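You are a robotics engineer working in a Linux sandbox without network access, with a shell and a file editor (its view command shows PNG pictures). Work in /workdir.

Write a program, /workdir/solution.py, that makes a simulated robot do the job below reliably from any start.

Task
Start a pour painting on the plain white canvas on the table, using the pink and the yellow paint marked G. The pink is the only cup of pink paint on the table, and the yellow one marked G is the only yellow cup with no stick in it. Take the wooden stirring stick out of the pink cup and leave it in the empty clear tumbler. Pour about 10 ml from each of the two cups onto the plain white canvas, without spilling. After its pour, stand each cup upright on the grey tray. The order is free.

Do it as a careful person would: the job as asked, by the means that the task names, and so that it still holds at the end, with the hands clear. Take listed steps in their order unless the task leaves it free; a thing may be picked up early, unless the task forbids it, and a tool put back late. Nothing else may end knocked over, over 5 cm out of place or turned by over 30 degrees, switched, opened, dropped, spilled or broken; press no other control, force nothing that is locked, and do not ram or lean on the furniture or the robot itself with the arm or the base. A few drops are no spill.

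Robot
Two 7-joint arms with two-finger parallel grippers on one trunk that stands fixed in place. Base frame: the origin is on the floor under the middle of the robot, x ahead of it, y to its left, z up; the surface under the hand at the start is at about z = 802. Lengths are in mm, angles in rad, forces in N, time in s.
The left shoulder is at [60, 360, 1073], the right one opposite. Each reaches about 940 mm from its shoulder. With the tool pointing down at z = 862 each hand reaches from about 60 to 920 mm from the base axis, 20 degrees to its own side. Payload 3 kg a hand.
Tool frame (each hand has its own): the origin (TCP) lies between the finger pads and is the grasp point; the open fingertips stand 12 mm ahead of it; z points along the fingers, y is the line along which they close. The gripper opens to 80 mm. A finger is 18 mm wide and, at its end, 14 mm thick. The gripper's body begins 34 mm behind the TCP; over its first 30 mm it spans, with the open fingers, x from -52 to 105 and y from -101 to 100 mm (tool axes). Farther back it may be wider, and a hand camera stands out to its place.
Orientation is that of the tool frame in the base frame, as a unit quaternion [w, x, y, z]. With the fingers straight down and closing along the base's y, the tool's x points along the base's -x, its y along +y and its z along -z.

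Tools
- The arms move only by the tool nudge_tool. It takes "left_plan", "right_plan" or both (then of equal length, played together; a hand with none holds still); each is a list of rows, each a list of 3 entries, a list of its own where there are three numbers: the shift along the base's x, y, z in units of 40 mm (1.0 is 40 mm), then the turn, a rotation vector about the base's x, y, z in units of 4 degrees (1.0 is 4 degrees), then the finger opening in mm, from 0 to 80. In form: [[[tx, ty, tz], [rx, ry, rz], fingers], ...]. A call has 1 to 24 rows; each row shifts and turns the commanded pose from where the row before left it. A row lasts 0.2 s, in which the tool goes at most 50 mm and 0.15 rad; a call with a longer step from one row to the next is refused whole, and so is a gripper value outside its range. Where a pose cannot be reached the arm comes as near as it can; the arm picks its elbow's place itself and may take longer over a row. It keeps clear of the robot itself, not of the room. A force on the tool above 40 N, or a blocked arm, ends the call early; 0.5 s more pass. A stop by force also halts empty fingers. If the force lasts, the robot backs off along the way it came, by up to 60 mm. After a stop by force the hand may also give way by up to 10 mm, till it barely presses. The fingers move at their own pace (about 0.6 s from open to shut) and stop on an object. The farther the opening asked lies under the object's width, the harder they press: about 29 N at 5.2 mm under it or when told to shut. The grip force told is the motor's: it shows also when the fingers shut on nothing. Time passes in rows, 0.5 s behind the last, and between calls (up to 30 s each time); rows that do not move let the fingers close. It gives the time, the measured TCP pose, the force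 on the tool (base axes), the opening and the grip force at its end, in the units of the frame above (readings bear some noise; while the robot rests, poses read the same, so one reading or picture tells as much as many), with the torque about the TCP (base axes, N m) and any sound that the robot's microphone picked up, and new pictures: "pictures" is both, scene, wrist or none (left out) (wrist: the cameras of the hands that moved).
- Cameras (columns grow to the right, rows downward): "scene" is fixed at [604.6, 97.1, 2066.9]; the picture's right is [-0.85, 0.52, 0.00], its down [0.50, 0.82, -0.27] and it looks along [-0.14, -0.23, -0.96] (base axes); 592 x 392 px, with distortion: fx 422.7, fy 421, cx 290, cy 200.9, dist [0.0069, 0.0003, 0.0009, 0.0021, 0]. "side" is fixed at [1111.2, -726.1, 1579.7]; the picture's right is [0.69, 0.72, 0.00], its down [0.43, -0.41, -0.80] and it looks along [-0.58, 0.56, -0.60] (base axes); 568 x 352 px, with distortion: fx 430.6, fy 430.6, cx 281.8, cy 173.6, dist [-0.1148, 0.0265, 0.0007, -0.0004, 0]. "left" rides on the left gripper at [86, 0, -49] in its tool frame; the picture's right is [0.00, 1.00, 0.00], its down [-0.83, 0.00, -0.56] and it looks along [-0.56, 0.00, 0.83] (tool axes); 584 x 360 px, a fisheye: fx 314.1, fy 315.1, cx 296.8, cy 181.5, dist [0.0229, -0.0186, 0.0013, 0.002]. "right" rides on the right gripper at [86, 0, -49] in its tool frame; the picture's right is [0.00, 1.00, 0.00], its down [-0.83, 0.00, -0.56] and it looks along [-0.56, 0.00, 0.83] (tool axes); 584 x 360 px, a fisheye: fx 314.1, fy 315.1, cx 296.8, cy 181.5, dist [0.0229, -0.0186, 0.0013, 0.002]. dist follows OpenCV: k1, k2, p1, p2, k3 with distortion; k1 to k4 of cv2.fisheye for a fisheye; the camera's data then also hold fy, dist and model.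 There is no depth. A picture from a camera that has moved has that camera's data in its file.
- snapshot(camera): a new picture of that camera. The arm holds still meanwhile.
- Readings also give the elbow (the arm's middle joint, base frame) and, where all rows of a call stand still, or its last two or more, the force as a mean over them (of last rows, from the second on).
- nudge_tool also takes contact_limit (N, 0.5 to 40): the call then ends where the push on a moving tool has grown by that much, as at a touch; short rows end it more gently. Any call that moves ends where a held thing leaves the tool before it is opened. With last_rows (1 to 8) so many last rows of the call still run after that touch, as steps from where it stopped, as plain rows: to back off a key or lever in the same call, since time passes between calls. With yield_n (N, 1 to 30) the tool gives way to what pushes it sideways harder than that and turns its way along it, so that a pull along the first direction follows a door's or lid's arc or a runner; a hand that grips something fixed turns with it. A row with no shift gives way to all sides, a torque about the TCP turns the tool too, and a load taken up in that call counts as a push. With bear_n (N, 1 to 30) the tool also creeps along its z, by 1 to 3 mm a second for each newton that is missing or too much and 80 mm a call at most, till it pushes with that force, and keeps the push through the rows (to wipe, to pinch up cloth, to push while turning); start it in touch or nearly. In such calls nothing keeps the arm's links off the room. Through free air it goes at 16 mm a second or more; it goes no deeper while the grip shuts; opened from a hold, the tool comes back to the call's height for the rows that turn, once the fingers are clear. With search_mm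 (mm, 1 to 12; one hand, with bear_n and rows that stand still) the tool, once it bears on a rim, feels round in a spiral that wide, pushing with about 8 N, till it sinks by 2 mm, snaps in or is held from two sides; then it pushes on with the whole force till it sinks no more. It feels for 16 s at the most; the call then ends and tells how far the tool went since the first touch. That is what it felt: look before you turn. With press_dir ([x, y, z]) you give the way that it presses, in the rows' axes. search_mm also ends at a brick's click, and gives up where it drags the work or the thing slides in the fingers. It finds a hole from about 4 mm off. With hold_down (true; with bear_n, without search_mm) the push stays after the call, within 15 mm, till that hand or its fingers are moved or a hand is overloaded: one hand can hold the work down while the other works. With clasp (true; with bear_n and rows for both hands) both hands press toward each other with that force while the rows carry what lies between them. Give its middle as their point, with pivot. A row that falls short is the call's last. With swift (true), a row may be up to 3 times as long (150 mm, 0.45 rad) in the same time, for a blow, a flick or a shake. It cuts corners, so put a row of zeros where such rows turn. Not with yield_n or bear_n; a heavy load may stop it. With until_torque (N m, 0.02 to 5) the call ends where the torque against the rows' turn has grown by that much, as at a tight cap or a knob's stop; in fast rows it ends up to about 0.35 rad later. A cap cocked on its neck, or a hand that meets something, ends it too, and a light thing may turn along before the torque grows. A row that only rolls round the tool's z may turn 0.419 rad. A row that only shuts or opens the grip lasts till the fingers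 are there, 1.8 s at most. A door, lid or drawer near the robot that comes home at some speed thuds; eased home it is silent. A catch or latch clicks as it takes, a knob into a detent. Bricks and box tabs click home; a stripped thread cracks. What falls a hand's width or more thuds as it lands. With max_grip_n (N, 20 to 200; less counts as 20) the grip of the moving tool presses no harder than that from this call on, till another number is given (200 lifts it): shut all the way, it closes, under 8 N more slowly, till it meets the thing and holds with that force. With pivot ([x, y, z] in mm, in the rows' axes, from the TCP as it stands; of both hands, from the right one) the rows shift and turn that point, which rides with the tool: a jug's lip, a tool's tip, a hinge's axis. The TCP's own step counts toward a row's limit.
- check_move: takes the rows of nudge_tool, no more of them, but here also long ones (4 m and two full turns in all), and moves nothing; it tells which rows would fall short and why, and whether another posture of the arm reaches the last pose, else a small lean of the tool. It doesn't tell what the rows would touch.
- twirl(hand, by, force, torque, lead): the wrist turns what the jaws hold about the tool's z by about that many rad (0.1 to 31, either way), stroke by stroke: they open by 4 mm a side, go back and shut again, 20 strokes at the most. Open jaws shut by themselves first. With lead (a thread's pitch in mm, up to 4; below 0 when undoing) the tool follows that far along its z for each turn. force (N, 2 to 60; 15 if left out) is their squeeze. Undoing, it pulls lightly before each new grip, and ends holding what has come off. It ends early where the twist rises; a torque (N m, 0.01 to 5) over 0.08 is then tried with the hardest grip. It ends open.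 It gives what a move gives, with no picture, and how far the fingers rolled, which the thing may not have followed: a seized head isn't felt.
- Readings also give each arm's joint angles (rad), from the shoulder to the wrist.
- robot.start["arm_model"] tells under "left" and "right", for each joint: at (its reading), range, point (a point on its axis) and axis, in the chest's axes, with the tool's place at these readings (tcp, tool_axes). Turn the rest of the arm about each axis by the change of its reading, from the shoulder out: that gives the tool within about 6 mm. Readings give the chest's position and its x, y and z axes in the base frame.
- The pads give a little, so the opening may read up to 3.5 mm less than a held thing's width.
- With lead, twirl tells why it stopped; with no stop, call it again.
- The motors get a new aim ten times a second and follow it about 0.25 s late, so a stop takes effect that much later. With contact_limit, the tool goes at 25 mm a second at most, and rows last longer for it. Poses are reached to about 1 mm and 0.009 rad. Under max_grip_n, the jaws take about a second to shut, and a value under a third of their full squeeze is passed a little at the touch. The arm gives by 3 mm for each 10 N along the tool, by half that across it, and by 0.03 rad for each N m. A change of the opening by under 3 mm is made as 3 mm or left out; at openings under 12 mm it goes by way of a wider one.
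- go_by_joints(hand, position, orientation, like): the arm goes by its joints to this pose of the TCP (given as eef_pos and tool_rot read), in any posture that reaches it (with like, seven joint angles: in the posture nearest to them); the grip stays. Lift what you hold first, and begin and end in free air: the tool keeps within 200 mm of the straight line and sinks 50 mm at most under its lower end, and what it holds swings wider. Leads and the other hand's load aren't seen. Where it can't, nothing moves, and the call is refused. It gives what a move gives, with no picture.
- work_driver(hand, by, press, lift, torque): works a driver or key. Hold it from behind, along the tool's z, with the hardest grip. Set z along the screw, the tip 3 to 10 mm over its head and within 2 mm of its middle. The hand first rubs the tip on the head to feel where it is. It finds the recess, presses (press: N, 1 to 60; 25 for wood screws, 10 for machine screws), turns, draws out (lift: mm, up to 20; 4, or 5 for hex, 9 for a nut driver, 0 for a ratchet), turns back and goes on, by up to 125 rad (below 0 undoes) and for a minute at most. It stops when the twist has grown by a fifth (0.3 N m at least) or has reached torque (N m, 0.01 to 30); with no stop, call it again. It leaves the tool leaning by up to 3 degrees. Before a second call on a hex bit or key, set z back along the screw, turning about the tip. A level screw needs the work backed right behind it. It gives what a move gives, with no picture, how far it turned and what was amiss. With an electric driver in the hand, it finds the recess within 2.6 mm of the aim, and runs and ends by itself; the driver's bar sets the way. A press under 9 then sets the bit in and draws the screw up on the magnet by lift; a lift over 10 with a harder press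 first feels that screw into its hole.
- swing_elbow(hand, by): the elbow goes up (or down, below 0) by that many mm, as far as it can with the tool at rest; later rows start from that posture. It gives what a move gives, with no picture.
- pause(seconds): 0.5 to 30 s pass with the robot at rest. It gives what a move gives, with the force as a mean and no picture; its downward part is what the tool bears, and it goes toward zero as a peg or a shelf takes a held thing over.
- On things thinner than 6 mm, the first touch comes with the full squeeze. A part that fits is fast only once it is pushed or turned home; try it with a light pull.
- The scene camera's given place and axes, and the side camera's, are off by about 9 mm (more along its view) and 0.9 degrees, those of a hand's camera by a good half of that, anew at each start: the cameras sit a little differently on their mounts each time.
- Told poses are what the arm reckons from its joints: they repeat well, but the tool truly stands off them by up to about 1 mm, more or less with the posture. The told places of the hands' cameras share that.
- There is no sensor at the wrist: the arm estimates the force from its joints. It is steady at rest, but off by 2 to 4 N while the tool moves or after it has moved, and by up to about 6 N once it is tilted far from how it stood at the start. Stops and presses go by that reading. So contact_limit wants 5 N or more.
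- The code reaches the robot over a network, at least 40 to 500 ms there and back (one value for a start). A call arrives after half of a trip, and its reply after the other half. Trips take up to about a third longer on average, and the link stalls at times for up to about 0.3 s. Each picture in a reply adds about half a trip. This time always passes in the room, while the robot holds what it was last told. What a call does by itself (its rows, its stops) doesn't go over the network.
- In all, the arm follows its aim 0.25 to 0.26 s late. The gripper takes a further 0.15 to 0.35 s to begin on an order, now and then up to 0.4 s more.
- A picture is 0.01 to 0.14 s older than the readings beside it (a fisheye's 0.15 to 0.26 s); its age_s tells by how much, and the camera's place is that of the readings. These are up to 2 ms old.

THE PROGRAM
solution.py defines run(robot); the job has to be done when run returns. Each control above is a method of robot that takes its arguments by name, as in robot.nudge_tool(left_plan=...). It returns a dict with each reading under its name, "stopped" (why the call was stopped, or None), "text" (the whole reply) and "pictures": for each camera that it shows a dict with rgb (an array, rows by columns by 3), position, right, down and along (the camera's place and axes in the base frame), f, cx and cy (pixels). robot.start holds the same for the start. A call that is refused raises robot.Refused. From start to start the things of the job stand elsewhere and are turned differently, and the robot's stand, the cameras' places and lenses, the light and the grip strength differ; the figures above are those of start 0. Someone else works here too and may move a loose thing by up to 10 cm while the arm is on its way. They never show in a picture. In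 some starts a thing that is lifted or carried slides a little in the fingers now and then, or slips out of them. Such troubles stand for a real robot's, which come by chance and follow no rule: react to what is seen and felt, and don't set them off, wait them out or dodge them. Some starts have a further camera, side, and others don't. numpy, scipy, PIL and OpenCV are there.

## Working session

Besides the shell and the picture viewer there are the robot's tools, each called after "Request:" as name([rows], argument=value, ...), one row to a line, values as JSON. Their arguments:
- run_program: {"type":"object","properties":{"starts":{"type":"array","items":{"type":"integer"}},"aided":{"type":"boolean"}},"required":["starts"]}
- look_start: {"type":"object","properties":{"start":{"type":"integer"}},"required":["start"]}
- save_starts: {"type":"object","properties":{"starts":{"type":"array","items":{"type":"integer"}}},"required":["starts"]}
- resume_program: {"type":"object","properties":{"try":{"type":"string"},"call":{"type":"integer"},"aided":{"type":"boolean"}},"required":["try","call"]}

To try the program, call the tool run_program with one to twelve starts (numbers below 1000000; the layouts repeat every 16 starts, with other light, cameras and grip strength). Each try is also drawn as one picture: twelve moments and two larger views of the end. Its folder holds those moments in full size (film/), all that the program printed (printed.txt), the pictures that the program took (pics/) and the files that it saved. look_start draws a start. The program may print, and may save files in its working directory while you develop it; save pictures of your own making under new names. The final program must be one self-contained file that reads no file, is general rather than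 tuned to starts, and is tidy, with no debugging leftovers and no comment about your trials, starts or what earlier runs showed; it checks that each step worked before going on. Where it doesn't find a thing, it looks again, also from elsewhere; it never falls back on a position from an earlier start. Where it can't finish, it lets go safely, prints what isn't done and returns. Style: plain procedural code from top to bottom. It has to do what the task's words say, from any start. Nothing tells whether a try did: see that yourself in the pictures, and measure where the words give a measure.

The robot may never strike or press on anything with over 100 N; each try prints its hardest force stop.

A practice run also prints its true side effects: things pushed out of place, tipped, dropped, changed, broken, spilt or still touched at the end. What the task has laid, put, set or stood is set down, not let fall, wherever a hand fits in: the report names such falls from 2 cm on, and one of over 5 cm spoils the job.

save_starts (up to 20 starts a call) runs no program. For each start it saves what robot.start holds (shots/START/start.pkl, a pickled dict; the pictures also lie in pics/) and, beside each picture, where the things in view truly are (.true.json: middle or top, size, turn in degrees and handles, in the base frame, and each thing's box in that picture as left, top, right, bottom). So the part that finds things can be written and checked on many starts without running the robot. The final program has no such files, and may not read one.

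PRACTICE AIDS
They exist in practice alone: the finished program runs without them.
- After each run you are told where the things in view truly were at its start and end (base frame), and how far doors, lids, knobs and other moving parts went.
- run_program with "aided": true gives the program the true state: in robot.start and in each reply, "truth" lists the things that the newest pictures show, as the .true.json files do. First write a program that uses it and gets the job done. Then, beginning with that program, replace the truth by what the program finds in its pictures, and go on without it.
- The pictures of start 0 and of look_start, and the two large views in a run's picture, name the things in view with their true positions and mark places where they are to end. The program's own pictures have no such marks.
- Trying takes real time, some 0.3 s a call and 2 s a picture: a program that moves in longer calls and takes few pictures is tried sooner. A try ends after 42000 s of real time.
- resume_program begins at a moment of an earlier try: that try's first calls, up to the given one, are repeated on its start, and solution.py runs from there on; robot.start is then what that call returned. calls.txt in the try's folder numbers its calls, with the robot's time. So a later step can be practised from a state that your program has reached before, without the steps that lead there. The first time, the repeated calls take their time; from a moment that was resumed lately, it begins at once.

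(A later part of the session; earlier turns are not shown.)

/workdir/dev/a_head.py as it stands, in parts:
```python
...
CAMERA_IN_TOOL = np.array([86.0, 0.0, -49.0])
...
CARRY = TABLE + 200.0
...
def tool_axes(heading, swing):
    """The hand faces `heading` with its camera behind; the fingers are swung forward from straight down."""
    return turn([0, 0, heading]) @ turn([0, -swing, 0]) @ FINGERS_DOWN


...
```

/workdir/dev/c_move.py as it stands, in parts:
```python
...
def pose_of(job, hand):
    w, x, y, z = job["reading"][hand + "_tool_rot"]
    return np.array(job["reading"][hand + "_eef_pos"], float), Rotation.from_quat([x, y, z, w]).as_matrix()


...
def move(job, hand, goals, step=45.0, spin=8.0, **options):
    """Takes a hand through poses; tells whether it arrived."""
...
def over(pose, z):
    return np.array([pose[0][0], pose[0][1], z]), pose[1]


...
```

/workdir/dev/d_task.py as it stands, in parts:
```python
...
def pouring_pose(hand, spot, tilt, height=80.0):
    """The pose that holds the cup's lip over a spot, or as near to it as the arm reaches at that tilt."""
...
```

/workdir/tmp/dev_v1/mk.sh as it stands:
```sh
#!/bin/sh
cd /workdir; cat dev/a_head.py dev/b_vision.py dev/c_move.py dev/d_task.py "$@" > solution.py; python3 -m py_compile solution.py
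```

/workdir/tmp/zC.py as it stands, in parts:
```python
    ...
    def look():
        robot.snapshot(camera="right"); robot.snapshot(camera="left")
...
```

```bash
cd /workdir && cat dev/d_task.py; cat tmp/zC.py
```

```text
# ---------------------------------------------------------------- taking and leaving

def close_on(job, hand, least, most):
    """Shuts the fingers; keeps them shut if what they meet has the right width."""
    job["taken"][hand] = pose_of(job, hand)
    opening = job["grip"][hand]
    if least < set_grip(job, hand, SHUT) < most:
        return True
    set_grip(job, hand, opening)
    return False


def set_down(job, hand, goal, beyond):
    """Lowers the held thing to a pose, or beyond it till it touches, and lets go; tells whether it did."""
    if not move(job, hand, [over(goal, goal[0][2] + 22)], step=20):
        return False
    for _ in range(3):
        move(job, hand, [over(goal, goal[0][2] - beyond)], step=2, contact_limit=6)
        if pose_of(job, hand)[0][2] < goal[0][2] + 4:
            break
    set_grip(job, hand, OPEN if holds(job, hand, 30) else 30.0)
    move(job, hand, [over(goal, goal[0][2] + 60)], step=12)
    return True


def put_back(job, hand):
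    """Returns what a hand still holds to where it was taken from."""
    if holds(job, hand):
        goal = job["taken"][hand]
        if rise(job, hand) and move(job, hand, [over(goal, CARRY)], step=25, spin=6):
            set_down(job, hand, goal, 2)


# ---------------------------------------------------------------- the stick

def take_leaning_stick(job, hand):
    """One try at taking the stick out of the pink cup; gives its slant in the fingers, or None."""
    def grasp_from(view):
        tip, down = find_leaning_stick(view, job["rims"]["pink"])
        job["stick in cup"] = stick_trace([view], job["rims"]["pink"]) > STICK_TRACE
        return (tip + STICK_HOLD * down, tool_axes(angle_of(-down), 0)), down

    view = look_at(job, hand, "pink")
    if view is None:
        return None
    aim, _ = grasp_from(view)
    if not (job["stick in cup"] and move(job, hand, [over(aim, CARRY), over(aim, aim[0][2] + 50)])):
        return None
    view = take_view(job, hand)
    if not spot_vessel(job, view, "pink"):
        return None
    grasp, down = grasp_from(view)
    if not job["stick in cup"] or apart(aim[0], grasp[0]) > 12:
        return None
    job["grip"][hand] = 36.0
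    if (move(job, hand, [over(grasp, grasp[0][2] + 30)]) and move(job, hand, [grasp], step=5, contact_limit=8)
            and close_on(job, hand, 1, 14)):
        return math.degrees(math.acos(-down[2]))
    return None


def pinch_on_table(job, hand, grasps):
    """Takes the lying stick in the best of some ways; tells whether the hand has it."""
    grasp = choose(job, hand, grasps, None)
    if grasp is None:
        return False
    job["grip"][hand] = 30.0
    if not (rise_to_turn(job, hand) and move(job, hand, [over(grasp, CARRY), over(grasp, TABLE + 110)])
            and move(job, hand, [over(grasp, grasp[0][2] + 12)], step=5, contact_limit=8)):
        return False
    move(job, hand, [over(grasp, grasp[0][2] - 5)], step=1, contact_limit=6)
    return close_on(job, hand, 1, 14)


def take_lying_stick(job, hand):
    """One try at picking the stick up from the table; gives its slant in the fingers, or None."""
    def grasps(distances, swings):
        return [(tip + distance * down + 11 * UP, tool_axes(angle_of(down), swing))
                for distance in distances for swing in swings]

    origin, tumbler = job["pink stood"], job["rims"]["tumbler"]
    for aim in ((origin + tumbler) / 2, tumbler, origin):
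        move(job, hand, [looking_down(hand, aim, 400)])
        score, tip, down = find_lying_stick(take_view(job, hand), aim, 280)
        if score > 0.3:
            break
    else:
        return None
    middle = tip + STICK_LENGTH / 2 * down
    move(job, hand, [looking_down(hand, middle, 240)])
    score, tip, down = find_lying_stick(take_view(job, hand), middle, 160)
    if score < 0.3:
        return None
    if pinch_on_table(job, hand, grasps([STICK_HOLD], (0, 15))):
        along = down @ pose_of(job, hand)[1]
        return math.degrees(math.atan2(along[0], along[2]))
    if job["placed"].get("pink") and pinch_on_table(job, hand, grasps((20, 45, 70), (0, -15, -30))):
        # Laid down where the cup stood, the stick can be taken by its bare end.
        place, axes = job["taken"][hand]
        job["taken"][hand] = over((place + origin - middle, axes), place[2])
    return None


def standing_pose(job, heading, swing, slant):
    """The pose that has the held stick's foot on the tumbler's floor, or as near as the hand gets over the rim."""
    rim = job["rims"]["tumbler"]
    stick = (STICK_LENGTH - STICK_HOLD) * tool_axes(heading, swing - slant)[:, 2]
    place = rim * [1, 1, 0] + (TABLE + 5) * UP + 17 * unit(stick * [1, 1, 0]) - stick
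    return over((place, tool_axes(heading, swing)), max(place[2], rim[2] + 20))


def leave_stick(job, hand, slant):
    """One try at standing the held stick in the tumbler."""
    rim = job["rims"]["tumbler"]
    swings = {float(np.clip(slant - lean, -42, 36)) for lean in (26, 15, 4)}
    ways = [(bearing(hand, rim) + heading, swing) for heading in range(-90, 200, 15) for swing in sorted(swings)]
    poses = [standing_pose(job, *way, slant) for way in ways]
    goal = choose(job, hand, poses, "tumbler")
    if goal is None or not move(job, hand, [over(goal, CARRY)], step=30) or not holds(job, hand):
        return
    view = take_view(job, hand)
    hidden = slant < -45    # both the stick and the tumbler, behind the fingers
    if not hidden:
        way = next(way for way, pose in zip(ways, poses) if pose is goal)
        goal = standing_pose(job, *way, held_slant(view, pose_of(job, hand)) or slant)
    if ((hidden or tumbler_stays(job, view)) and move(job, hand, [over(goal, CARRY - 15)])
            and move(job, hand, [over(goal, goal[0][2] + 22)], step=15) and holds(job, hand)
            and (hidden or tumbler_stays(job, take_view(job, hand)))):
        set_down(job, hand, goal, 0)
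    elif holds(job, hand):
        look_at(job, hand, "tumbler")


def move_stick(job, hand):
    """Gets the stick into the tumbler; tells whether it is seen there."""
    for tries_left in range(4, -1, -1):
        view = look_at(job, hand, "tumbler")
        if view is None or holds(job, hand):
            break
        if holds_stick(view, job["rims"]["tumbler"]):
            job["stick in cup"] = False
            return True
        slant = take_leaning_stick(job, hand) if tries_left else None
        if tries_left and not job["stick in cup"]:
            slant = take_lying_stick(job, hand)
        for _ in range(3):
            if slant is not None and rise(job, hand) and holds(job, hand):
                leave_stick(job, hand, slant)
        put_back(job, hand)
    return False


# ---------------------------------------------------------------- the cups

def upright_poses(hand, foot):
    """The ways to hold a cup that stands on a point."""
    return [(foot + GRASP_HEIGHT * UP, tool_axes(bearing(hand, foot) + heading, GRASP_SWING))
            for heading in range(-105, 196, 15)]


def take_cup(job, hand, colour):
    """One try at picking a cup up."""
    if look_at(job, hand, colour) is None:
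        return False
    rim = job["rims"][colour]
    grasp = choose(job, hand, upright_poses(hand, rim - CUP["height"] * UP), colour)
    if grasp is None or not move(job, hand, [over(grasp, CARRY - 20), over(grasp, rim[2] + 45)]):
        return False
    if not spot_vessel(job, take_view(job, hand), colour) or apart(rim, job["rims"][colour]) > 10:
        return False
    grasp = job["rims"][colour] + (GRASP_HEIGHT - CUP["height"]) * UP, grasp[1]
    if (move(job, hand, [over(grasp, rim[2] + 22)]) and move(job, hand, [grasp], step=5, contact_limit=8)
            and paint_share([take_view(job, hand)], rim, colour) > 0.5 and close_on(job, hand, 42, 66)):
        take_view(job, hand)
        move(job, hand, [over(grasp, CARRY)], step=20)
    return holds(job, hand, 30)


def pouring_pose(hand, spot, tilt, height=80.0):
    """The pose that holds the cup's lip over a spot, or as near to it as the arm reaches at that tilt."""
    heading = bearing(hand, spot)
    axes = tool_axes(heading, GRASP_SWING + tilt)
    lip = axes @ tool_axes(0, GRASP_SWING).T @ [-CUP["rim"], 0, CUP["height"] - GRASP_HEIGHT - 5]
    camera_edge = axes @ [105, 0, -34]
    place = spot - lip * [1, 1, 0] + max(height, 21 - camera_edge[2]) * UP
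    wrist = wrist_of(hand, (place, axes))
    too_far = math.hypot(wrist[0], wrist[1]) - math.sqrt(WRIST_FARTHEST ** 2 - wrist[2] ** 2)
    return place - max(too_far, 0.0) * level(heading), axes


def pouring_spot(job, colour):
    """Each colour has its own side of the canvas; the one with the longer way lies nearer to the robot."""
    middle, heading = job["canvas"]
    along = level(heading) * (1 if level(heading)[0] > 0 else -1)
    return middle + along * (-66 if colour == job["farther"] else -15) + np.cross(UP, along) * job["side"][colour] * 43


def dip(job, hand, spot, tilt, seconds):
    """Tips the cup for a while and back in one call, so that no delay can lengthen the flow."""
    there = rows_to(job, hand, [pouring_pose(hand, spot, tilt)], spin=7.5, ramp=1)
    back = [[[-n for n in shift], [-n for n in spin], grip] for shift, spin, grip in reversed(there)]
    return play(job, {hand: there + still(job, hand, round(seconds / 0.2)) + back})


def poured(job, hand, spot, colour):
    """The ml of a colour on the canvas, once its puddle has spread. A wider puddle is also a little deeper."""
    job["reading"] = job["robot"].pause(seconds=2.5)
    return PORTION * (puddle_area(take_view(job, hand), spot, colour) / PORTION_AREA) ** 1.25


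def pour(job, hand, colour):
    """Pours in small dips, each a little steeper, till the puddle holds a portion."""
    spot = pouring_spot(job, colour)
    high = CARRY + 15 - spot[2]
    before = pouring_pose(hand, spot - 220 * level(bearing(hand, spot)), 0, high)
    ready = (move(job, hand, [before], step=30, spin=6) and holds(job, hand, 30)
             and move(job, hand, [pouring_pose(hand, spot, 30, high)], step=22, spin=4)
             and spot_slab(job, "canvas", CANVAS))
    spot = pouring_spot(job, colour)
    tilt = 57.0
    while ready and holds(job, hand, 30) and job["poured"][colour] < PORTION - 0.5 and tilt < 93:
        seconds = float(np.clip(1.35 * (PORTION - job["poured"][colour]) - 0.4, 0.4, 2.8))
        ready = (move(job, hand, [pouring_pose(hand, spot, min(tilt - 18, 64))], step=15, spin=4)
                 and dip(job, hand, spot, tilt, seconds))
        job["poured"][colour] = poured(job, hand, spot, colour)
        tilt += 3.0 if job["poured"][colour] < 0.01 else 1.5
    if holds(job, hand, 30) and apart(pose_of(job, hand)[0], spot) < 150:
        move(job, hand, [pouring_pose(hand, spot, 30, high), before], step=22, spin=5)


def tray_spot(job, colour):
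    middle, heading = job["tray"]
    across = max((level(heading + 90 * quarter) for quarter in range(4)), key=lambda way: way[1])
    spot = middle + 80 * job["side"][colour] * across + 30 * np.cross(across, UP)
    return spot * [1, 1, 0] + (TABLE + TRAY_FLOOR) * UP


def stand_cup(job, hand, colour):
    """One try at standing the held cup on the tray."""
    foot = tray_spot(job, colour)
    goal = choose(job, hand, upright_poses(hand, foot), colour)
    if (goal is not None and rise(job, hand) and move(job, hand, [over(goal, CARRY)], step=30, spin=6)
            and move(job, hand, [over(goal, goal[0][2] + 85)], step=20) and spot_slab(job, "tray", TRAY)
            and apart(foot, tray_spot(job, colour)) < 10 and holds(job, hand, 30) and set_down(job, hand, goal, 8)):
        job["rims"][colour] = foot * [1, 1, 0] + (TABLE + CUP["height"]) * UP


def on_tray(job, hand, colour):
    """Looks whether a cup stands upright on the tray."""
    middle, heading = job["tray"]
    if look_at(job, hand, colour) is None:
        return False
    offset = (job["rims"][colour] - middle) @ turn([0, 0, heading])
    return bool(np.all(np.abs(offset[:2]) < np.array(TRAY["size"]) / 2 - 40))


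def use_cup(job, hand, colour):
    """Takes a cup, pours from it and stands it on the tray; tells whether it is seen there."""
    for _ in range(4):
        if holds(job, hand) or not take_cup(job, hand, colour):
            continue
        if job["poured"][colour] < PORTION - 1.5:
            pour(job, hand, colour)
        for _ in range(3):
            if holds(job, hand, 30):
                stand_cup(job, hand, colour)
        put_back(job, hand)
        if not holds(job, hand) and on_tray(job, hand, colour) and job["poured"][colour] > PORTION - 1.5:
            return True
    return not holds(job, hand) and on_tray(job, hand, colour)


# ---------------------------------------------------------------- the job

def work(job):
    missed = look_round(job)
    if missed:
        print("Not found:", ", ".join(missed))
        return
    rims = job["rims"]
    hands = {colour: "left" if rims[colour][1] > 0 else "right" for colour in COLOURS}
    job["side"] = dict(zip(sorted(COLOURS, key=lambda colour: rims[colour][1]), (-1, 1)))
    job["farther"] = max(COLOURS, key=lambda colour: apart(job["canvas"][0], shoulder(hands[colour])))
    stick_hand, idle_hand = sorted(SIDE, key=lambda hand: apart(rims["pink"] + rims["tumbler"], 2 * shoulder(hand)))

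    park(job, idle_hand)
    job["pink stood"] = rims["pink"]
    job["placed"]["stick"] = move_stick(job, stick_hand)
    for colour in COLOURS:
        if stick_hand != hands[colour]:
            park(job, stick_hand)
        if colour != "pink" or not job["stick in cup"]:
            job["placed"][colour] = use_cup(job, hands[colour], colour)
        park(job, hands[colour])
    if not job["placed"]["stick"] and not job["stick in cup"]:
        # A fallen stick is easier to get at once the cup is out of the way.
        job["placed"]["stick"] = move_stick(job, stick_hand)


def run(robot):
    job = {"robot": robot, "reading": robot.start, "grip": dict.fromkeys(SIDE, OPEN), "taken": {},
           "mounts": dict.fromkeys(SIDE, np.zeros(6)), "rims": {}, "clutter": [],
           "stick in cup": True, "poured": dict.fromkeys(COLOURS, 0.0), "placed": {}}
    try:
        work(job)
    except robot.Refused as refusal:
        print("The robot refused a call:", refusal)
    for hand in SIDE:
        put_back(job, hand)
        park(job, hand)

    if not job["placed"].get("stick"):
        print("Not done: the stick is not in the tumbler.")
    for colour in COLOURS:
        print(f"About {job['poured'][colour]:.1f} ml of {colour} are on the canvas.")
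        if abs(job["poured"][colour] - PORTION) > 2:
            print(f"Not done: that is not the {PORTION:.0f} ml asked for.")
        if not job["placed"].get(colour):
            print(f"Not done: the {colour} cup does not stand on the tray.")


def run(robot):
    job = {"robot": robot, "reading": robot.pause(seconds=0.5), "grip": {"left": OPEN, "right": SHUT}, "taken": {},
           "mounts": dict.fromkeys(SIDE, np.zeros(6)), "rims": {}, "clutter": [], "canvas": (np.array([890., -7.7, 875.5]), -1.0),
           "farther": "yellow", "side": {"pink": -1, "yellow": 1}}
    hand = "right"
    spot = pouring_spot(job, "pink")
    high = CARRY + 15 - spot[2]
    before = pouring_pose(hand, spot - 220 * level(bearing(hand, spot)), 0, high)
    def look():
        robot.snapshot(camera="right"); robot.snapshot(camera="left")
    #STEPS
    move(job, hand, [pouring_pose(hand, spot, 30, high)], step=22, spin=5)
    look()
    move(job, hand, [before], step=22, spin=5)
    look()
```

```bash
cd /workdir; sed -n 108,135p runs/021_start37/calls.txt | cut -c1-330; ls runs/021_start37 runs/021_start37/film runs/021_start37/pics | head -120; ls runs/026*/pics
```

```text
108 195.1 s nudge_tool
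109 198.2 s pause
110 199.0 s nudge_tool
111 199.1 s snapshot
112 200.4 s nudge_tool
113 204.5 s nudge_tool
114 207.6 s pause
115 208.4 s nudge_tool
116 208.5 s snapshot
117 210.8 s nudge_tool
118 213.0 s nudge_tool
119 213.1 s check_move
120 215.9 s nudge_tool
121 217.6 s nudge_tool
122 218.4 s nudge_tool
123 218.5 s snapshot
124 219.3 s nudge_tool
125 219.4 s snapshot
126 222.4 s nudge_tool
127 226.1 s nudge_tool
128 227.7 s nudge_tool
129 229.9 s nudge_tool
130 231.6 s nudge_tool
131 233.0 s nudge_tool
132 233.8 s nudge_tool
133 233.9 s snapshot
134 235.2 s nudge_tool
135 238.1 s nudge_tool
runs/021_start37:
calls.txt
film
film.png
pics
printed.txt
solution.py

runs/021_start37/film:
00_0s.png
01_18s.png
02_61s.png
03_78s.png
04_101s.png
05_120s.png
06_155s.png
07_185s.png
08_232s.png
09_276s.png
10_346s.png
11_397s.png

runs/021_start37/pics:
000_left.json
000_left.png
000_right.json
000_right.png
000_scene.json
000_scene.png
000_side.json
000_side.png
002_left.json
002_left.png
003_right.json
003_right.png
006_left.json
006_left.png
007_right.json
007_right.png
010_left.json
010_left.png
011_right.json
011_right.png
013_left.json
013_left.png
014_right.json
014_right.png
017_left.json
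017_left.png
018_right.json
018_right.png
023_right.json
023_right.png
028_right.json
028_right.png
033_right.json
033_right.png
043_right.json
043_right.png
048_right.json
048_right.png
060_right.json
060_right.png
065_right.json
065_right.png
070_right.json
070_right.png
075_right.json
075_right.png
079_right.json
079_right.png
085_left.json
085_left.png
087_right.json
087_right.png
094_right.json
094_right.png
100_right.json
100_right.png
106_right.json
106_right.png
112_right.json
112_right.png
118_right.json
118_right.png
124_right.json
124_right.png
130_right.json
130_right.png
136_right.json
136_right.png
142_right.json
142_right.png
149_left.json
149_left.png
152_right.json
152_right.png
161_right.json
161_right.png
166_left.json
166_left.png
172_left.json
172_left.png
176_left.json
176_left.png
179_left.json
179_left.png
185_left.json
185_left.png
187_right.json
187_right.png
193_left.json
193_left.png
198_left.json
198_left.png
204_left.json
204_left.png
209_left.json
209_left.png
215_left.json
146_right.json
146_right.png
149_right.json
149_right.png
150_left.json
150_left.png
152_right.json
152_right.png
153_left.json
153_left.png
```

```bash
cd /workdir && cat tmp/mp.py; cat tmp/top.py; cat tmp/rp.py; cat dev/mk.sh
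```

```text
import sys,glob,cv2,numpy as np
run,idx,cols=sys.argv[1],eval(sys.argv[2]),int(sys.argv[3]); sc=float(sys.argv[4]) if len(sys.argv)>4 else 1
ims=[]
for i in idx:
    f=glob.glob(f'/workdir/runs/{run}/pics/{i:03d}_*.png')[0]; im=cv2.imread(f); im=cv2.resize(im,None,fx=sc,fy=sc,interpolation=cv2.INTER_AREA)
    cv2.putText(im,f.split('/')[-1],(4,16),0,0.5,(0,255,0),1); ims.append(im)
while len(ims)%cols: ims.append(np.zeros_like(ims[0]))
cv2.imwrite('/workdir/tmp/m.png',np.vstack([np.hstack(ims[i:i+cols]) for i in range(0,len(ims),cols)]))
exec(open('/workdir/tmp/rp.py').read())
import glob,json,os
def pic(f):
    p=json.load(open(f[:-4]+'.json')); p['rgb']=cv2.imread(f)[...,::-1].copy(); return p
def pours(run):
    out={'left':[],'right':[]}
    for f in sorted(glob.glob(f'/workdir/runs/{run}/pics/*.png')):
        h=f.split('_')[-1][:-4]
        if h in out:
            p=pic(f)
            if p['position'][0]>690 and p['position'][2]<1010 and p['along'][2]>-0.85: out[h].append((os.path.basename(f)[:3],make_view(p,h,np.zeros(6),True)))
    return out
if __name__=='__main__':
  rows=[]
  for run,c in eval(sys.argv[1]):
    for h,vs in pours(run).items():
        row=[]
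        for n,v in vs[-8:]:
            col,seen=sample(v,grid(c,(140,115),TABLE+74.5,1.4)[::-1,::-1].copy()); im=(col*(0.4+0.6*seen[...,None]))[...,::-1].astype(np.uint8).copy()
            cv2.putText(im,run[9:]+' '+n,(2,12),0,0.4,(255,0,0),1); row.append(im)
        while len(row)<8: row.insert(0,np.zeros_like(row[0]))
        rows.append(np.hstack(row))
  cv2.imwrite('/workdir/tmp/m.png',np.vstack(rows))
import pickle,sys,numpy as np
np.set_printoptions(precision=2, suppress=True, linewidth=200)
src=''.join(open(f'/workdir/dev/{n}.py').read() for n in('a_head','b_vision','c_move','d_look','d_task'))
exec(src)
def load(run): return pickle.load(open(f'/workdir/runs/{run}/log.pkl','rb'))
def V(L,i,holding=False):
    (h,p),=L[i]['r']['pictures'].items()
    return make_view(p,h,L[0]['job']['mounts'][h],holding)
#!/bin/sh
cd /workdir; cat dev/a_head.py dev/b_vision.py dev/c_move.py dev/d_look.py dev/d_task.py "$@" > solution.py; python3 -m py_compile solution.py
```

```bash
cd /workdir; md5sum solution.py; R=$(ls -d runs/026*|sed 's#runs/##'); python3 tmp/mp.py $R "[146,149,150,152,153]" 2 && cp tmp/m.png tmp/m1.png; python3 tmp/mp.py 021_start37 "[136,142,149,152]" 2
```

```text
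b33a3cafdc2c219606d812c9d237c6ce  solution.py
```

View /workdir/tmp/m1.png

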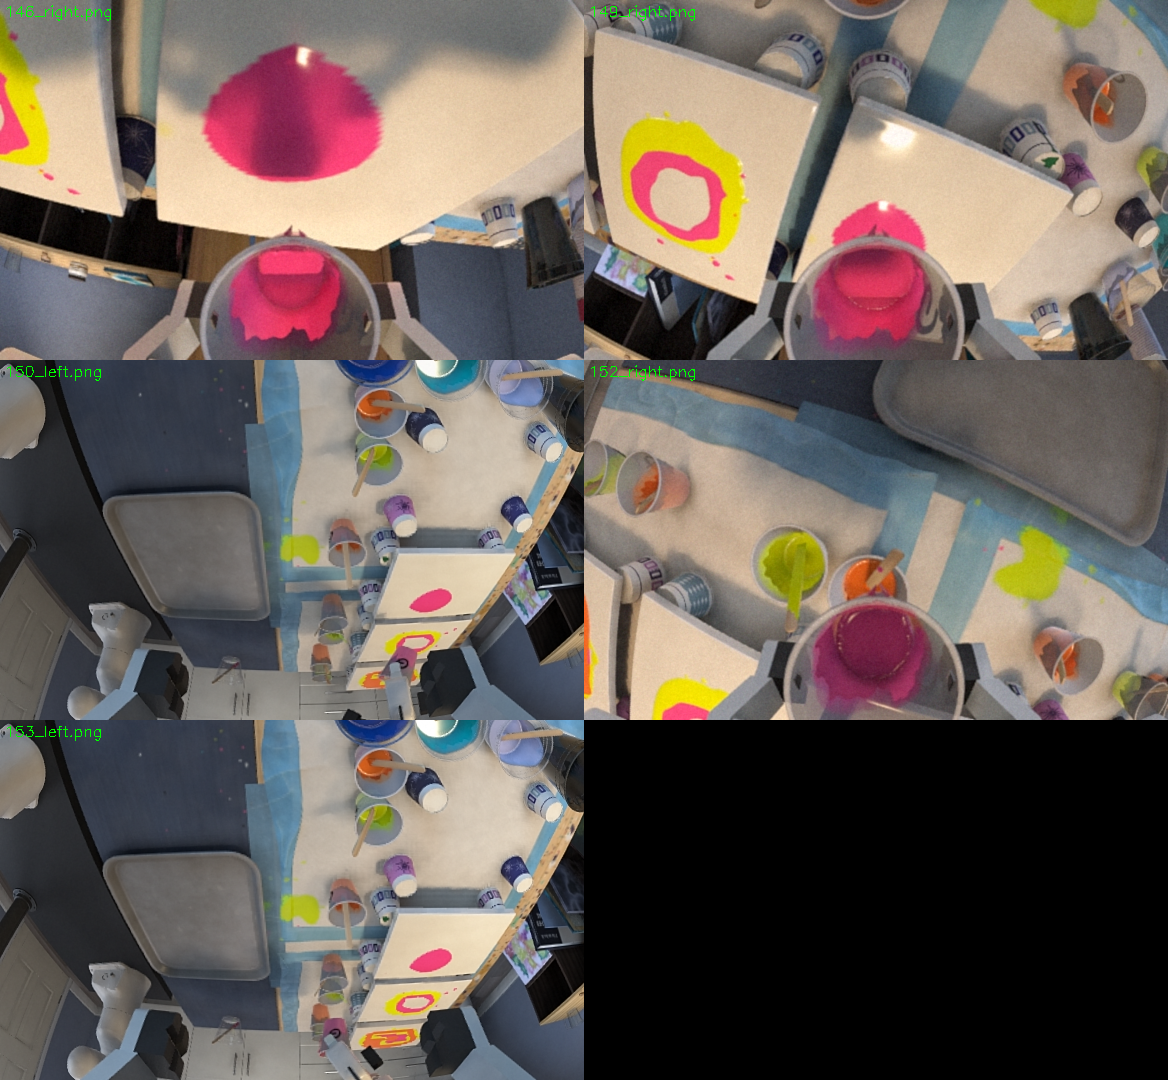

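View /workdir/tmp/m.png

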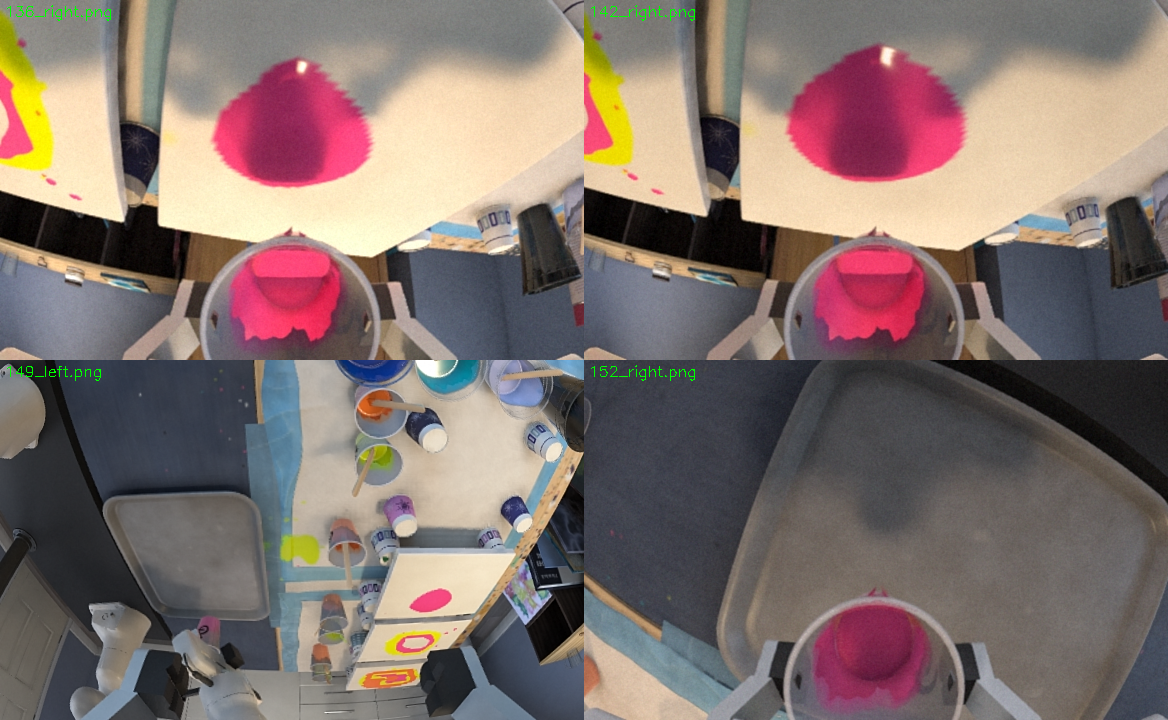

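```bash
cd /workdir && cp tmp/zC.py tmp/zC1.py && cat >> tmp/zC1.py <<'E'
    for _ in range(3):
        robot.pause(seconds=1.0); robot.snapshot(camera="right")
E
sh dev/mk.sh tmp/zC1.py
```

```text
(no output)
```

Request:
resume_program(try="021_start37", call=116)

```text
start 37: the program ran to its end; ended at 220 s after 13 calls; force stops 0; side effects: cup G pink is still touched; picture: runs/027_start37/film.png
truly, at the start (base frame, mm): pink-tipped cup-g stirring stick middle [493.0, -267.0, 853.0], turned -12.0 degrees; plastic tumbler middle [388.0, -491.0, 836.0], turned 121.0 degrees; paint cup middle [509.0, -270.0, 836.0], turned -90.0 degrees; white canvas middle [892.0, -7.0, 868.0], turned -91.0 degrees; drip tray middle [390.0, -10.0, 811.0], turned -90.0 degrees; paint cup middle [505.0, 471.0, 835.0], turned 63.0 degrees; orange-tipped cup-a stirring stick middle [675.0, -361.0, 856.0], turned -108.0 degrees; yellow-tipped cup-a stirring stick middle [685.0, -448.0, 856.0], turned -114.0 degrees; paint cup middle [670.0, -377.0, 837.0], turned -90.0 degrees; paint cup middle [678.0, -463.0, 837.0], turned -90.0 degrees; yellow-tipped cup-l stirring stick middle [694.0, -192.0, 854.0], turned -147.0 degrees
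truly, at the end (base frame, mm): pink-tipped cup-g stirring stick middle [375.0, -490.0, 848.0], turned -9.0 degrees; plastic tumbler middle [388.0, -491.0, 836.0], turned 121.0 degrees; paint cup middle [675.0, -126.0, 995.0], turned -110.0 degrees; white canvas middle [892.0, -7.0, 868.0], turned -91.0 degrees; drip tray middle [390.0, -10.0, 811.0], turned -90.0 degrees; paint cup middle [505.0, 471.0, 835.0], turned 63.0 degrees; orange-tipped cup-l stirring stick middle [667.0, -129.0, 853.0], turned -8.0 degrees; yellow-tipped cup-l stirring stick middle [694.0, -192.0, 854.0], turned -147.0 degrees; paint cup middle [681.0, -131.0, 837.0], turned -90.0 degrees; paint cup middle [682.0, -200.0, 837.0], turned -90.0 degrees; paper cup middle [764.0, -91.0, 831.0], turned -75.0 degrees; paper cup middle [772.0, -166.0, 831.0], turned -85.0 degrees; orange-tipped cup-g stirring stick middle [684.0, 73.0, 856.0], turned 99.0 degrees; paper cup middle [764.0, 66.0, 831.0], turned -82.0 degrees; paper cup middle [775.0, -313.0, 831.0], turned -90.0 degrees; paint cup middle [681.0, 89.0, 837.0], turned -90.0 degrees
```

```bash
cd /workdir; ls runs/027_start37/pics | grep png; python3 - <<'E'
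import glob,cv2,numpy as np
fs=[f for f in sorted(glob.glob('/workdir/runs/027_start37/pics/*_right.png'))][-4:]
ims=[cv2.resize(cv2.imread(f)[150:360,170:430],None,fx=2,fy=2,interpolation=cv2.INTER_CUBIC) for f in fs]
cv2.imwrite('/workdir/tmp/m.png',np.vstack([np.hstack(ims[:2]),np.hstack(ims[2:])]))
E
```

```text
146_right.png
149_right.png
150_left.png
152_right.png
153_left.png
155_right.png
157_right.png
160_right.png
```

View /workdir/tmp/m.png

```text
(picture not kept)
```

```bash
cd /workdir; cat runs/021_start37/pics/152_right.json | head -40; cat runs/021_start37/pics/142_right.json | tr -d '\n ' ; echo; cat runs/021_start37/printed.txt; ls runs | tail -8; for r in runs/02[2-5]_start37; do echo $r; tail -2 $r/calls.txt; cat $r/solution.py | tail -5; done
```

```text
{"position": [374.4, -105.8, 1030.3], "right": [-0.3697, 0.9292, -0.0046], "down": [0.9264, 0.3689, 0.0753], "along": [0.0717, 0.0235, -0.9971], "f": 314.1, "cx": 296.8, "cy": 181.5, "fy": 315.1, "dist": [0.0229, -0.0186, 0.0013, 0.002], "model": "fisheye", "age_s": 0.207}{"position":[786.5,-81.0,960.3],"right":[-0.3506,0.9365,0.0009],"down":[0.4515,0.1681,0.8763],"along":[0.8205,0.3077,-0.4817],"f":314.1,"cx":296.8,"cy":181.5,"fy":315.1,"dist":[0.0229,-0.0186,0.0013,0.002],"model":"fisheye","age_s":0.213}
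About 9.8 ml of pink are on the canvas.
About 9.5 ml of yellow are on the canvas.
021_start70006
021_start999998
022_start37
023_start37
024_start37
025_start37
026_start37
027_start37
runs/022_start37
125 219.4 s snapshot
126 223.1 s pause
def run(robot):
    robot.pause(seconds=3)
runs/023_start37
101 179.2 s snapshot
102 182.9 s pause
def run(robot):
    robot.pause(seconds=3)
runs/024_start37
111 199.1 s snapshot
112 202.8 s pause
def run(robot):
    robot.pause(seconds=3)
runs/025_start37
116 208.5 s snapshot
117 212.2 s pause
def run(robot):
    robot.pause(seconds=3)
```

```bash
cd /workdir && python3 - <<'E'
s=open('tmp/zC.py').read()
s=s[:s.index('    #STEPS')]
open('tmp/zC0.py','w').write(s+'''    axes = tool_axes(21.7, -30)
    low = (np.array([374.4, -105.8, 1030.3]) - axes @ CAMERA_IN_TOOL, axes)
''')
s=open('tmp/zC0.py').read()
open('tmp/zC2.py','w').write(s+'''    move(job, hand, [pouring_pose(hand, spot, 30, high), before], step=22, spin=5)
    robot.snapshot(camera="right")
    move(job, hand, [over(low, CARRY)], step=30, spin=6)
    print(job["reading"]["text"])
    move(job, hand, [low], step=20)
    print(job["reading"]["text"])
    robot.pause(seconds=5)
    look()
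''')
E
sh dev/mk.sh tmp/zC2.py
```

```text
(no output)
```

Request:
resume_program(try="021_start37", call=116)

```text
start 37: the program ran to its end; ended at 225 s after 9 calls; force stops 0; side effects: cup G pink is still touched; picture: runs/028_start37/film.png
truly, at the start (base frame, mm): pink-tipped cup-g stirring stick middle [493.0, -267.0, 853.0], turned -12.0 degrees; plastic tumbler middle [388.0, -491.0, 836.0], turned 121.0 degrees; paint cup middle [509.0, -270.0, 836.0], turned -90.0 degrees; white canvas middle [892.0, -7.0, 868.0], turned -91.0 degrees; drip tray middle [390.0, -10.0, 811.0], turned -90.0 degrees; paint cup middle [505.0, 471.0, 835.0], turned 63.0 degrees; orange-tipped cup-a stirring stick middle [675.0, -361.0, 856.0], turned -108.0 degrees; yellow-tipped cup-a stirring stick middle [685.0, -448.0, 856.0], turned -114.0 degrees; paint cup middle [670.0, -377.0, 837.0], turned -90.0 degrees; paint cup middle [678.0, -463.0, 837.0], turned -90.0 degrees; yellow-tipped cup-l stirring stick middle [694.0, -192.0, 854.0], turned -147.0 degrees
truly, at the end (base frame, mm): pink-tipped cup-g stirring stick middle [375.0, -490.0, 848.0], turned -9.0 degrees; plastic tumbler middle [388.0, -491.0, 836.0], turned 121.0 degrees; paint cup middle [422.0, -87.0, 925.0], turned -109.0 degrees; white canvas middle [892.0, -7.0, 868.0], turned -91.0 degrees; drip tray middle [390.0, -10.0, 811.0], turned -90.0 degrees; paint cup middle [505.0, 471.0, 835.0], turned 63.0 degrees; orange-tipped cup-l stirring stick middle [666.0, -129.0, 854.0], turned -9.0 degrees; paint cup middle [681.0, -131.0, 837.0], turned -90.0 degrees; paint cup middle [682.0, -200.0, 837.0], turned -90.0 degrees; yellow-tipped cup-l stirring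 stick middle [694.0, -192.0, 854.0], turned -147.0 degrees; orange-tipped cup-g stirring stick middle [684.0, 73.0, 856.0], turned 99.0 degrees; paint cup middle [681.0, 89.0, 837.0], turned -90.0 degrees; orange-tipped cup-p stirring stick middle [710.0, 337.0, 854.0], turned -150.0 degrees; paper cup middle [764.0, -91.0, 831.0], turned -75.0 degrees; plastic tumbler middle [681.0, 410.0, 838.0], turned -90.0 degrees; yellow-tipped cup-p stirring stick middle [694.0, 249.0, 854.0], turned 36.0 degrees
clock: 217.3
left_eef_pos: [599.6, 369.7, 1190.0]
left_tool_rot: [0.06, 0.706, 0.703, -0.062]
left_wrist_force: [0.1, -1.6, -0.7]
left_moment: [0.12, 0.0, 0.01]
left_grip_width: 80.0
left_grip_force: 0.0
left_joint angles: [0.463, -0.077, -0.522, 1.845, 0.136, 1.379, -1.658]
left_elbow: [120.0, 375.9, 1393.8]
right_eef_pos: [421.2, -88.2, 1001.0]
right_tool_rot: [-0.254, -0.183, 0.948, -0.049]
right_wrist_force: [1.2, -1.1, -1.5]
right_moment: [0.07, 0.04, -0.03]
right_grip_width: 49.4
right_grip_force: 17.9
right_joint angles: [-0.014, 0.129, 0.63, 2.084, 0.047, 1.463, 0.232]
right_elbow: [167.0, -313.0, 1378.1]
right joints allow a turn about the tool's z of: [1.745, -4.887]
chest position: [0.1, -0.1, 1073.1]
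chest axes: [[1.0, 0.0, 0.0], [0.0, 1.0, 0.0], [0.0, 0.0, 1.0]]
clock: 218.9
left_eef_pos: [599.8, 369.8, 1190.0]
left_tool_rot: [0.06, 0.706, 0.703, -0.062]
left_wrist_force: [0.1, -1.5, -0.6]
left_moment: [0.11, 0.0, -0.05]
left_grip_width: 80.0
left_grip_force: 0.0
left_joint angles: [0.463, -0.077, -0.522, 1.845, 0.136, 1.379, -1.658]
left_elbow: [120.0, 375.9, 1393.8]
right_eef_pos: [421.4, -86.7, 945.2]
right_tool_rot: [-0.254, -0.184, 0.948, -0.05]
right_wrist_force: [0.8, -1.2, -2.8]
right_moment: [0.01, 0.05, -0.08]
right_grip_width: 49.4
right_grip_force: 18.1
right_joint angles: [0.007, 0.225, 0.616, 2.135, 0.0, 1.332, 0.264]
right_elbow: [196.0, -311.0, 1366.0]
right joints allow a turn about the tool's z of: [1.745, -4.712]
chest position: [0.2, -0.1, 1073.1]
chest axes: [[1.0, 0.0, -0.0001], [0.0, 1.0, 0.0], [0.0001, 0.0, 1.0]]
```

```bash
cd /workdir; cat > solution.py <<'E'
def run(robot):
    robot.snapshot(camera="right")
    robot.snapshot(camera="left")
E
```

```text
(no output)
```

Request:
resume_program(try="021_start37", call=118)

```text
start 37: the program ran to its end; ended at 213 s after 2 calls; force stops 0; side effects: spilled 7 ml, which were soaked up; cup G pink is still touched; picture: runs/029_start37/film.png
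truly, at the start (base frame, mm): pink-tipped cup-g stirring stick middle [493.0, -267.0, 853.0], turned -12.0 degrees; plastic tumbler middle [388.0, -491.0, 836.0], turned 121.0 degrees; paint cup middle [509.0, -270.0, 836.0], turned -90.0 degrees; white canvas middle [892.0, -7.0, 868.0], turned -91.0 degrees; drip tray middle [390.0, -10.0, 811.0], turned -90.0 degrees; paint cup middle [505.0, 471.0, 835.0], turned 63.0 degrees; orange-tipped cup-a stirring stick middle [675.0, -361.0, 856.0], turned -108.0 degrees; yellow-tipped cup-a stirring stick middle [685.0, -448.0, 856.0], turned -114.0 degrees; paint cup middle [670.0, -377.0, 837.0], turned -90.0 degrees; paint cup middle [678.0, -463.0, 837.0], turned -90.0 degrees; yellow-tipped cup-l stirring stick middle [694.0, -192.0, 854.0], turned -147.0 degrees
truly, at the end (base frame, mm): pink-tipped cup-g stirring stick middle [375.0, -490.0, 848.0], turned -9.0 degrees; plastic tumbler middle [388.0, -491.0, 836.0], turned 121.0 degrees; paint cup middle [675.0, -125.0, 996.0], turned -110.0 degrees; white canvas middle [892.0, -7.0, 868.0], turned -91.0 degrees; drip tray middle [390.0, -10.0, 811.0], turned -90.0 degrees; paint cup middle [505.0, 471.0, 835.0], turned 63.0 degrees; orange-tipped cup-l stirring stick middle [666.0, -129.0, 854.0], turned -9.0 degrees; yellow-tipped cup-l stirring stick middle [694.0, -192.0, 854.0], turned -147.0 degrees; paint cup middle [681.0, -131.0, 837.0], turned -90.0 degrees; paint cup middle [682.0, -200.0, 837.0], turned -90.0 degrees; paper cup middle [764.0, -91.0, 831.0], turned -75.0 degrees; paper cup middle [772.0, -166.0, 831.0], turned -85.0 degrees; orange-tipped cup-g stirring stick middle [684.0, 73.0, 856.0], turned 99.0 degrees; paper cup middle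 [764.0, 66.0, 831.0], turned -82.0 degrees; paint cup middle [681.0, 89.0, 837.0], turned -90.0 degrees; paper cup middle [775.0, -313.0, 831.0], turned -90.0 degrees
```

```bash
cd /workdir && sh dev/mk.sh; ls runs/029_start37/pics runs/029_start37/film; python3 - <<'E'
import glob,cv2,numpy as np
fs=sorted(glob.glob('/workdir/runs/029_start37/pics/*.png'))
print(fs)
ims=[cv2.resize(cv2.imread(f),(1168,720),interpolation=cv2.INTER_CUBIC) for f in fs[-2:]]
cv2.imwrite('/workdir/tmp/m.png',np.vstack(ims))
E
```

```text
runs/029_start37/film:
00_208s.png
01_208s.png
02_208s.png
03_208s.png
04_208s.png
05_208s.png
06_213s.png
07_213s.png
08_213s.png
09_213s.png
10_213s.png
11_213s.png

runs/029_start37/pics:
149_right.json
149_right.png
150_left.json
150_left.png
['/workdir/runs/029_start37/pics/149_right.png', '/workdir/runs/029_start37/pics/150_left.png']
```

View /workdir/tmp/m.png

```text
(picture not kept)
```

View /workdir/runs/029_start37/film.png

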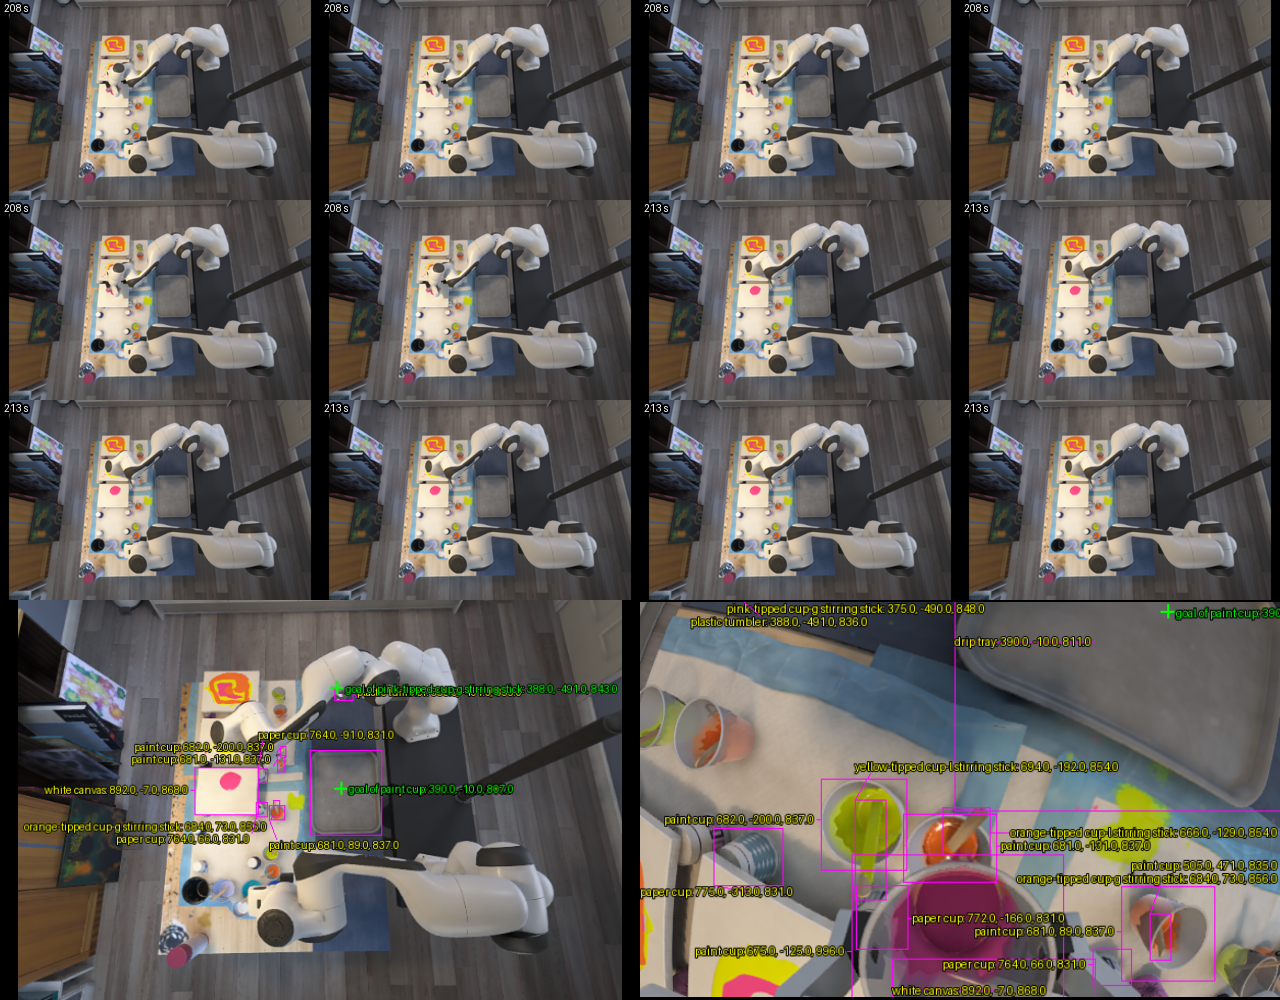

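```bash
cd /workdir; cp tmp/zC0.py tmp/zC3.py && sed -i 's/robot.pause(seconds=0.5)/robot.start/' tmp/zC3.py && cat >> tmp/zC3.py <<'E'
    if "right_eef_pos" not in job["reading"]:
        job["reading"] = {"right_eef_pos": None}
        axes = np.array([[-0.3506,0.9365,0.0009],[0.4515,0.1681,0.8763],[0.8205,0.3077,-0.4817]]).T @ np.array([[0,1,0],[-0.829,0,-0.559],[-0.559,0,0.829]])
        q = Rotation.from_matrix(axes).as_quat()
        job["reading"] = {"right_eef_pos": np.array([786.5,-81.0,960.3]) - axes @ CAMERA_IN_TOOL, "right_tool_rot": [q[3], *q[:3]]}
    a, b = np.array([905., 25, 875.5]), np.array([815., 35, 875.5])
    move(job, hand, [pouring_pose(hand, a, 62)], step=30, spin=5)
    print(job["reading"]["clock"], pose_of(job, hand)[0])
    for k in range(1, 13):
        move(job, hand, [pouring_pose(hand, a + (b - a) * k / 12, 62)], step=1, spin=5)
        robot.snapshot(camera="right")
        print(job["reading"]["clock"], pose_of(job, hand)[0])
    move(job, hand, [pouring_pose(hand, np.array([830., 0, 875.5]), 40, high)], step=22, spin=5)
    robot.pause(seconds=2); look()
    move(job, hand, [before], step=22, spin=5)
    robot.snapshot(camera="right")
    robot.pause(seconds=4); look()
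E
sh dev/mk.sh tmp/zC3.py
```

```text
(no output)
```

Request:
resume_program(try="021_start37", call=116)

```text
start 37: the program ran to its end; ended at 249 s after 34 calls; force stops 0; side effects: cup G pink is still touched; picture: runs/030_start37/film.png
truly, at the start (base frame, mm): pink-tipped cup-g stirring stick middle [493.0, -267.0, 853.0], turned -12.0 degrees; plastic tumbler middle [388.0, -491.0, 836.0], turned 121.0 degrees; paint cup middle [509.0, -270.0, 836.0], turned -90.0 degrees; white canvas middle [892.0, -7.0, 868.0], turned -91.0 degrees; drip tray middle [390.0, -10.0, 811.0], turned -90.0 degrees; paint cup middle [505.0, 471.0, 835.0], turned 63.0 degrees; orange-tipped cup-a stirring stick middle [675.0, -361.0, 856.0], turned -108.0 degrees; yellow-tipped cup-a stirring stick middle [685.0, -448.0, 856.0], turned -114.0 degrees; paint cup middle [670.0, -377.0, 837.0], turned -90.0 degrees; paint cup middle [678.0, -463.0, 837.0], turned -90.0 degrees; yellow-tipped cup-l stirring stick middle [694.0, -192.0, 854.0], turned -147.0 degrees
truly, at the end (base frame, mm): pink-tipped cup-g stirring stick middle [375.0, -490.0, 848.0], turned -9.0 degrees; plastic tumbler middle [388.0, -491.0, 836.0], turned 121.0 degrees; paint cup middle [675.0, -126.0, 995.0], turned -110.0 degrees; white canvas middle [892.0, -7.0, 868.0], turned -91.0 degrees; drip tray middle [390.0, -10.0, 811.0], turned -90.0 degrees; paint cup middle [505.0, 471.0, 835.0], turned 63.0 degrees; orange-tipped cup-l stirring stick middle [667.0, -129.0, 853.0], turned -8.0 degrees; yellow-tipped cup-l stirring stick middle [694.0, -192.0, 854.0], turned -147.0 degrees; paint cup middle [681.0, -131.0, 837.0], turned -90.0 degrees; paint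 cup middle [682.0, -200.0, 837.0], turned -90.0 degrees; paper cup middle [764.0, -91.0, 831.0], turned -75.0 degrees; paper cup middle [772.0, -166.0, 831.0], turned -85.0 degrees; orange-tipped cup-g stirring stick middle [684.0, 73.0, 856.0], turned 99.0 degrees; paper cup middle [764.0, 66.0, 831.0], turned -82.0 degrees; paint cup middle [681.0, 89.0, 837.0], turned -90.0 degrees; paper cup middle [775.0, -313.0, 831.0], turned -90.0 degrees
210.1 [867.8   8.2 955.8]
211.9 [866.3  11.2 954.7]
214.1 [865.3  15.9 955.8]
216.1 [864.1  18.7 955.6]
218.2 [862.2  21.5 955.5]
220.4 [860.2  25.7 955.5]
222.4 [858.6  28.8 955.6]
224.5 [856.4  33.6 955.1]
226.5 [854.5  35.8 956.1]
228.7 [853.4  40.9 955. ]
230.8 [850.5  43.9 956. ]
233.6 [843.6  44.7 955.4]
236.4 [835.4  45.5 955.4]
```

```bash
cd /workdir && sh dev/mk.sh; python3 - <<'E'
import glob,cv2,numpy as np
fs=sorted(glob.glob('/workdir/runs/030_start37/pics/*_right.png'))
print(len(fs))
ims=[]
for f in fs:
    im=cv2.resize(cv2.imread(f),None,fx=0.66,fy=0.66,interpolation=cv2.INTER_AREA); cv2.putText(im,f.split('/')[-1],(4,16),0,0.5,(0,255,0),1); ims.append(im)
while len(ims)%4: ims.append(ims[0]*0)
cv2.imwrite('/workdir/tmp/m.png',np.vstack([np.hstack(ims[i:i+4]) for i in range(0,len(ims),4)]))
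E
```

```text
16
```

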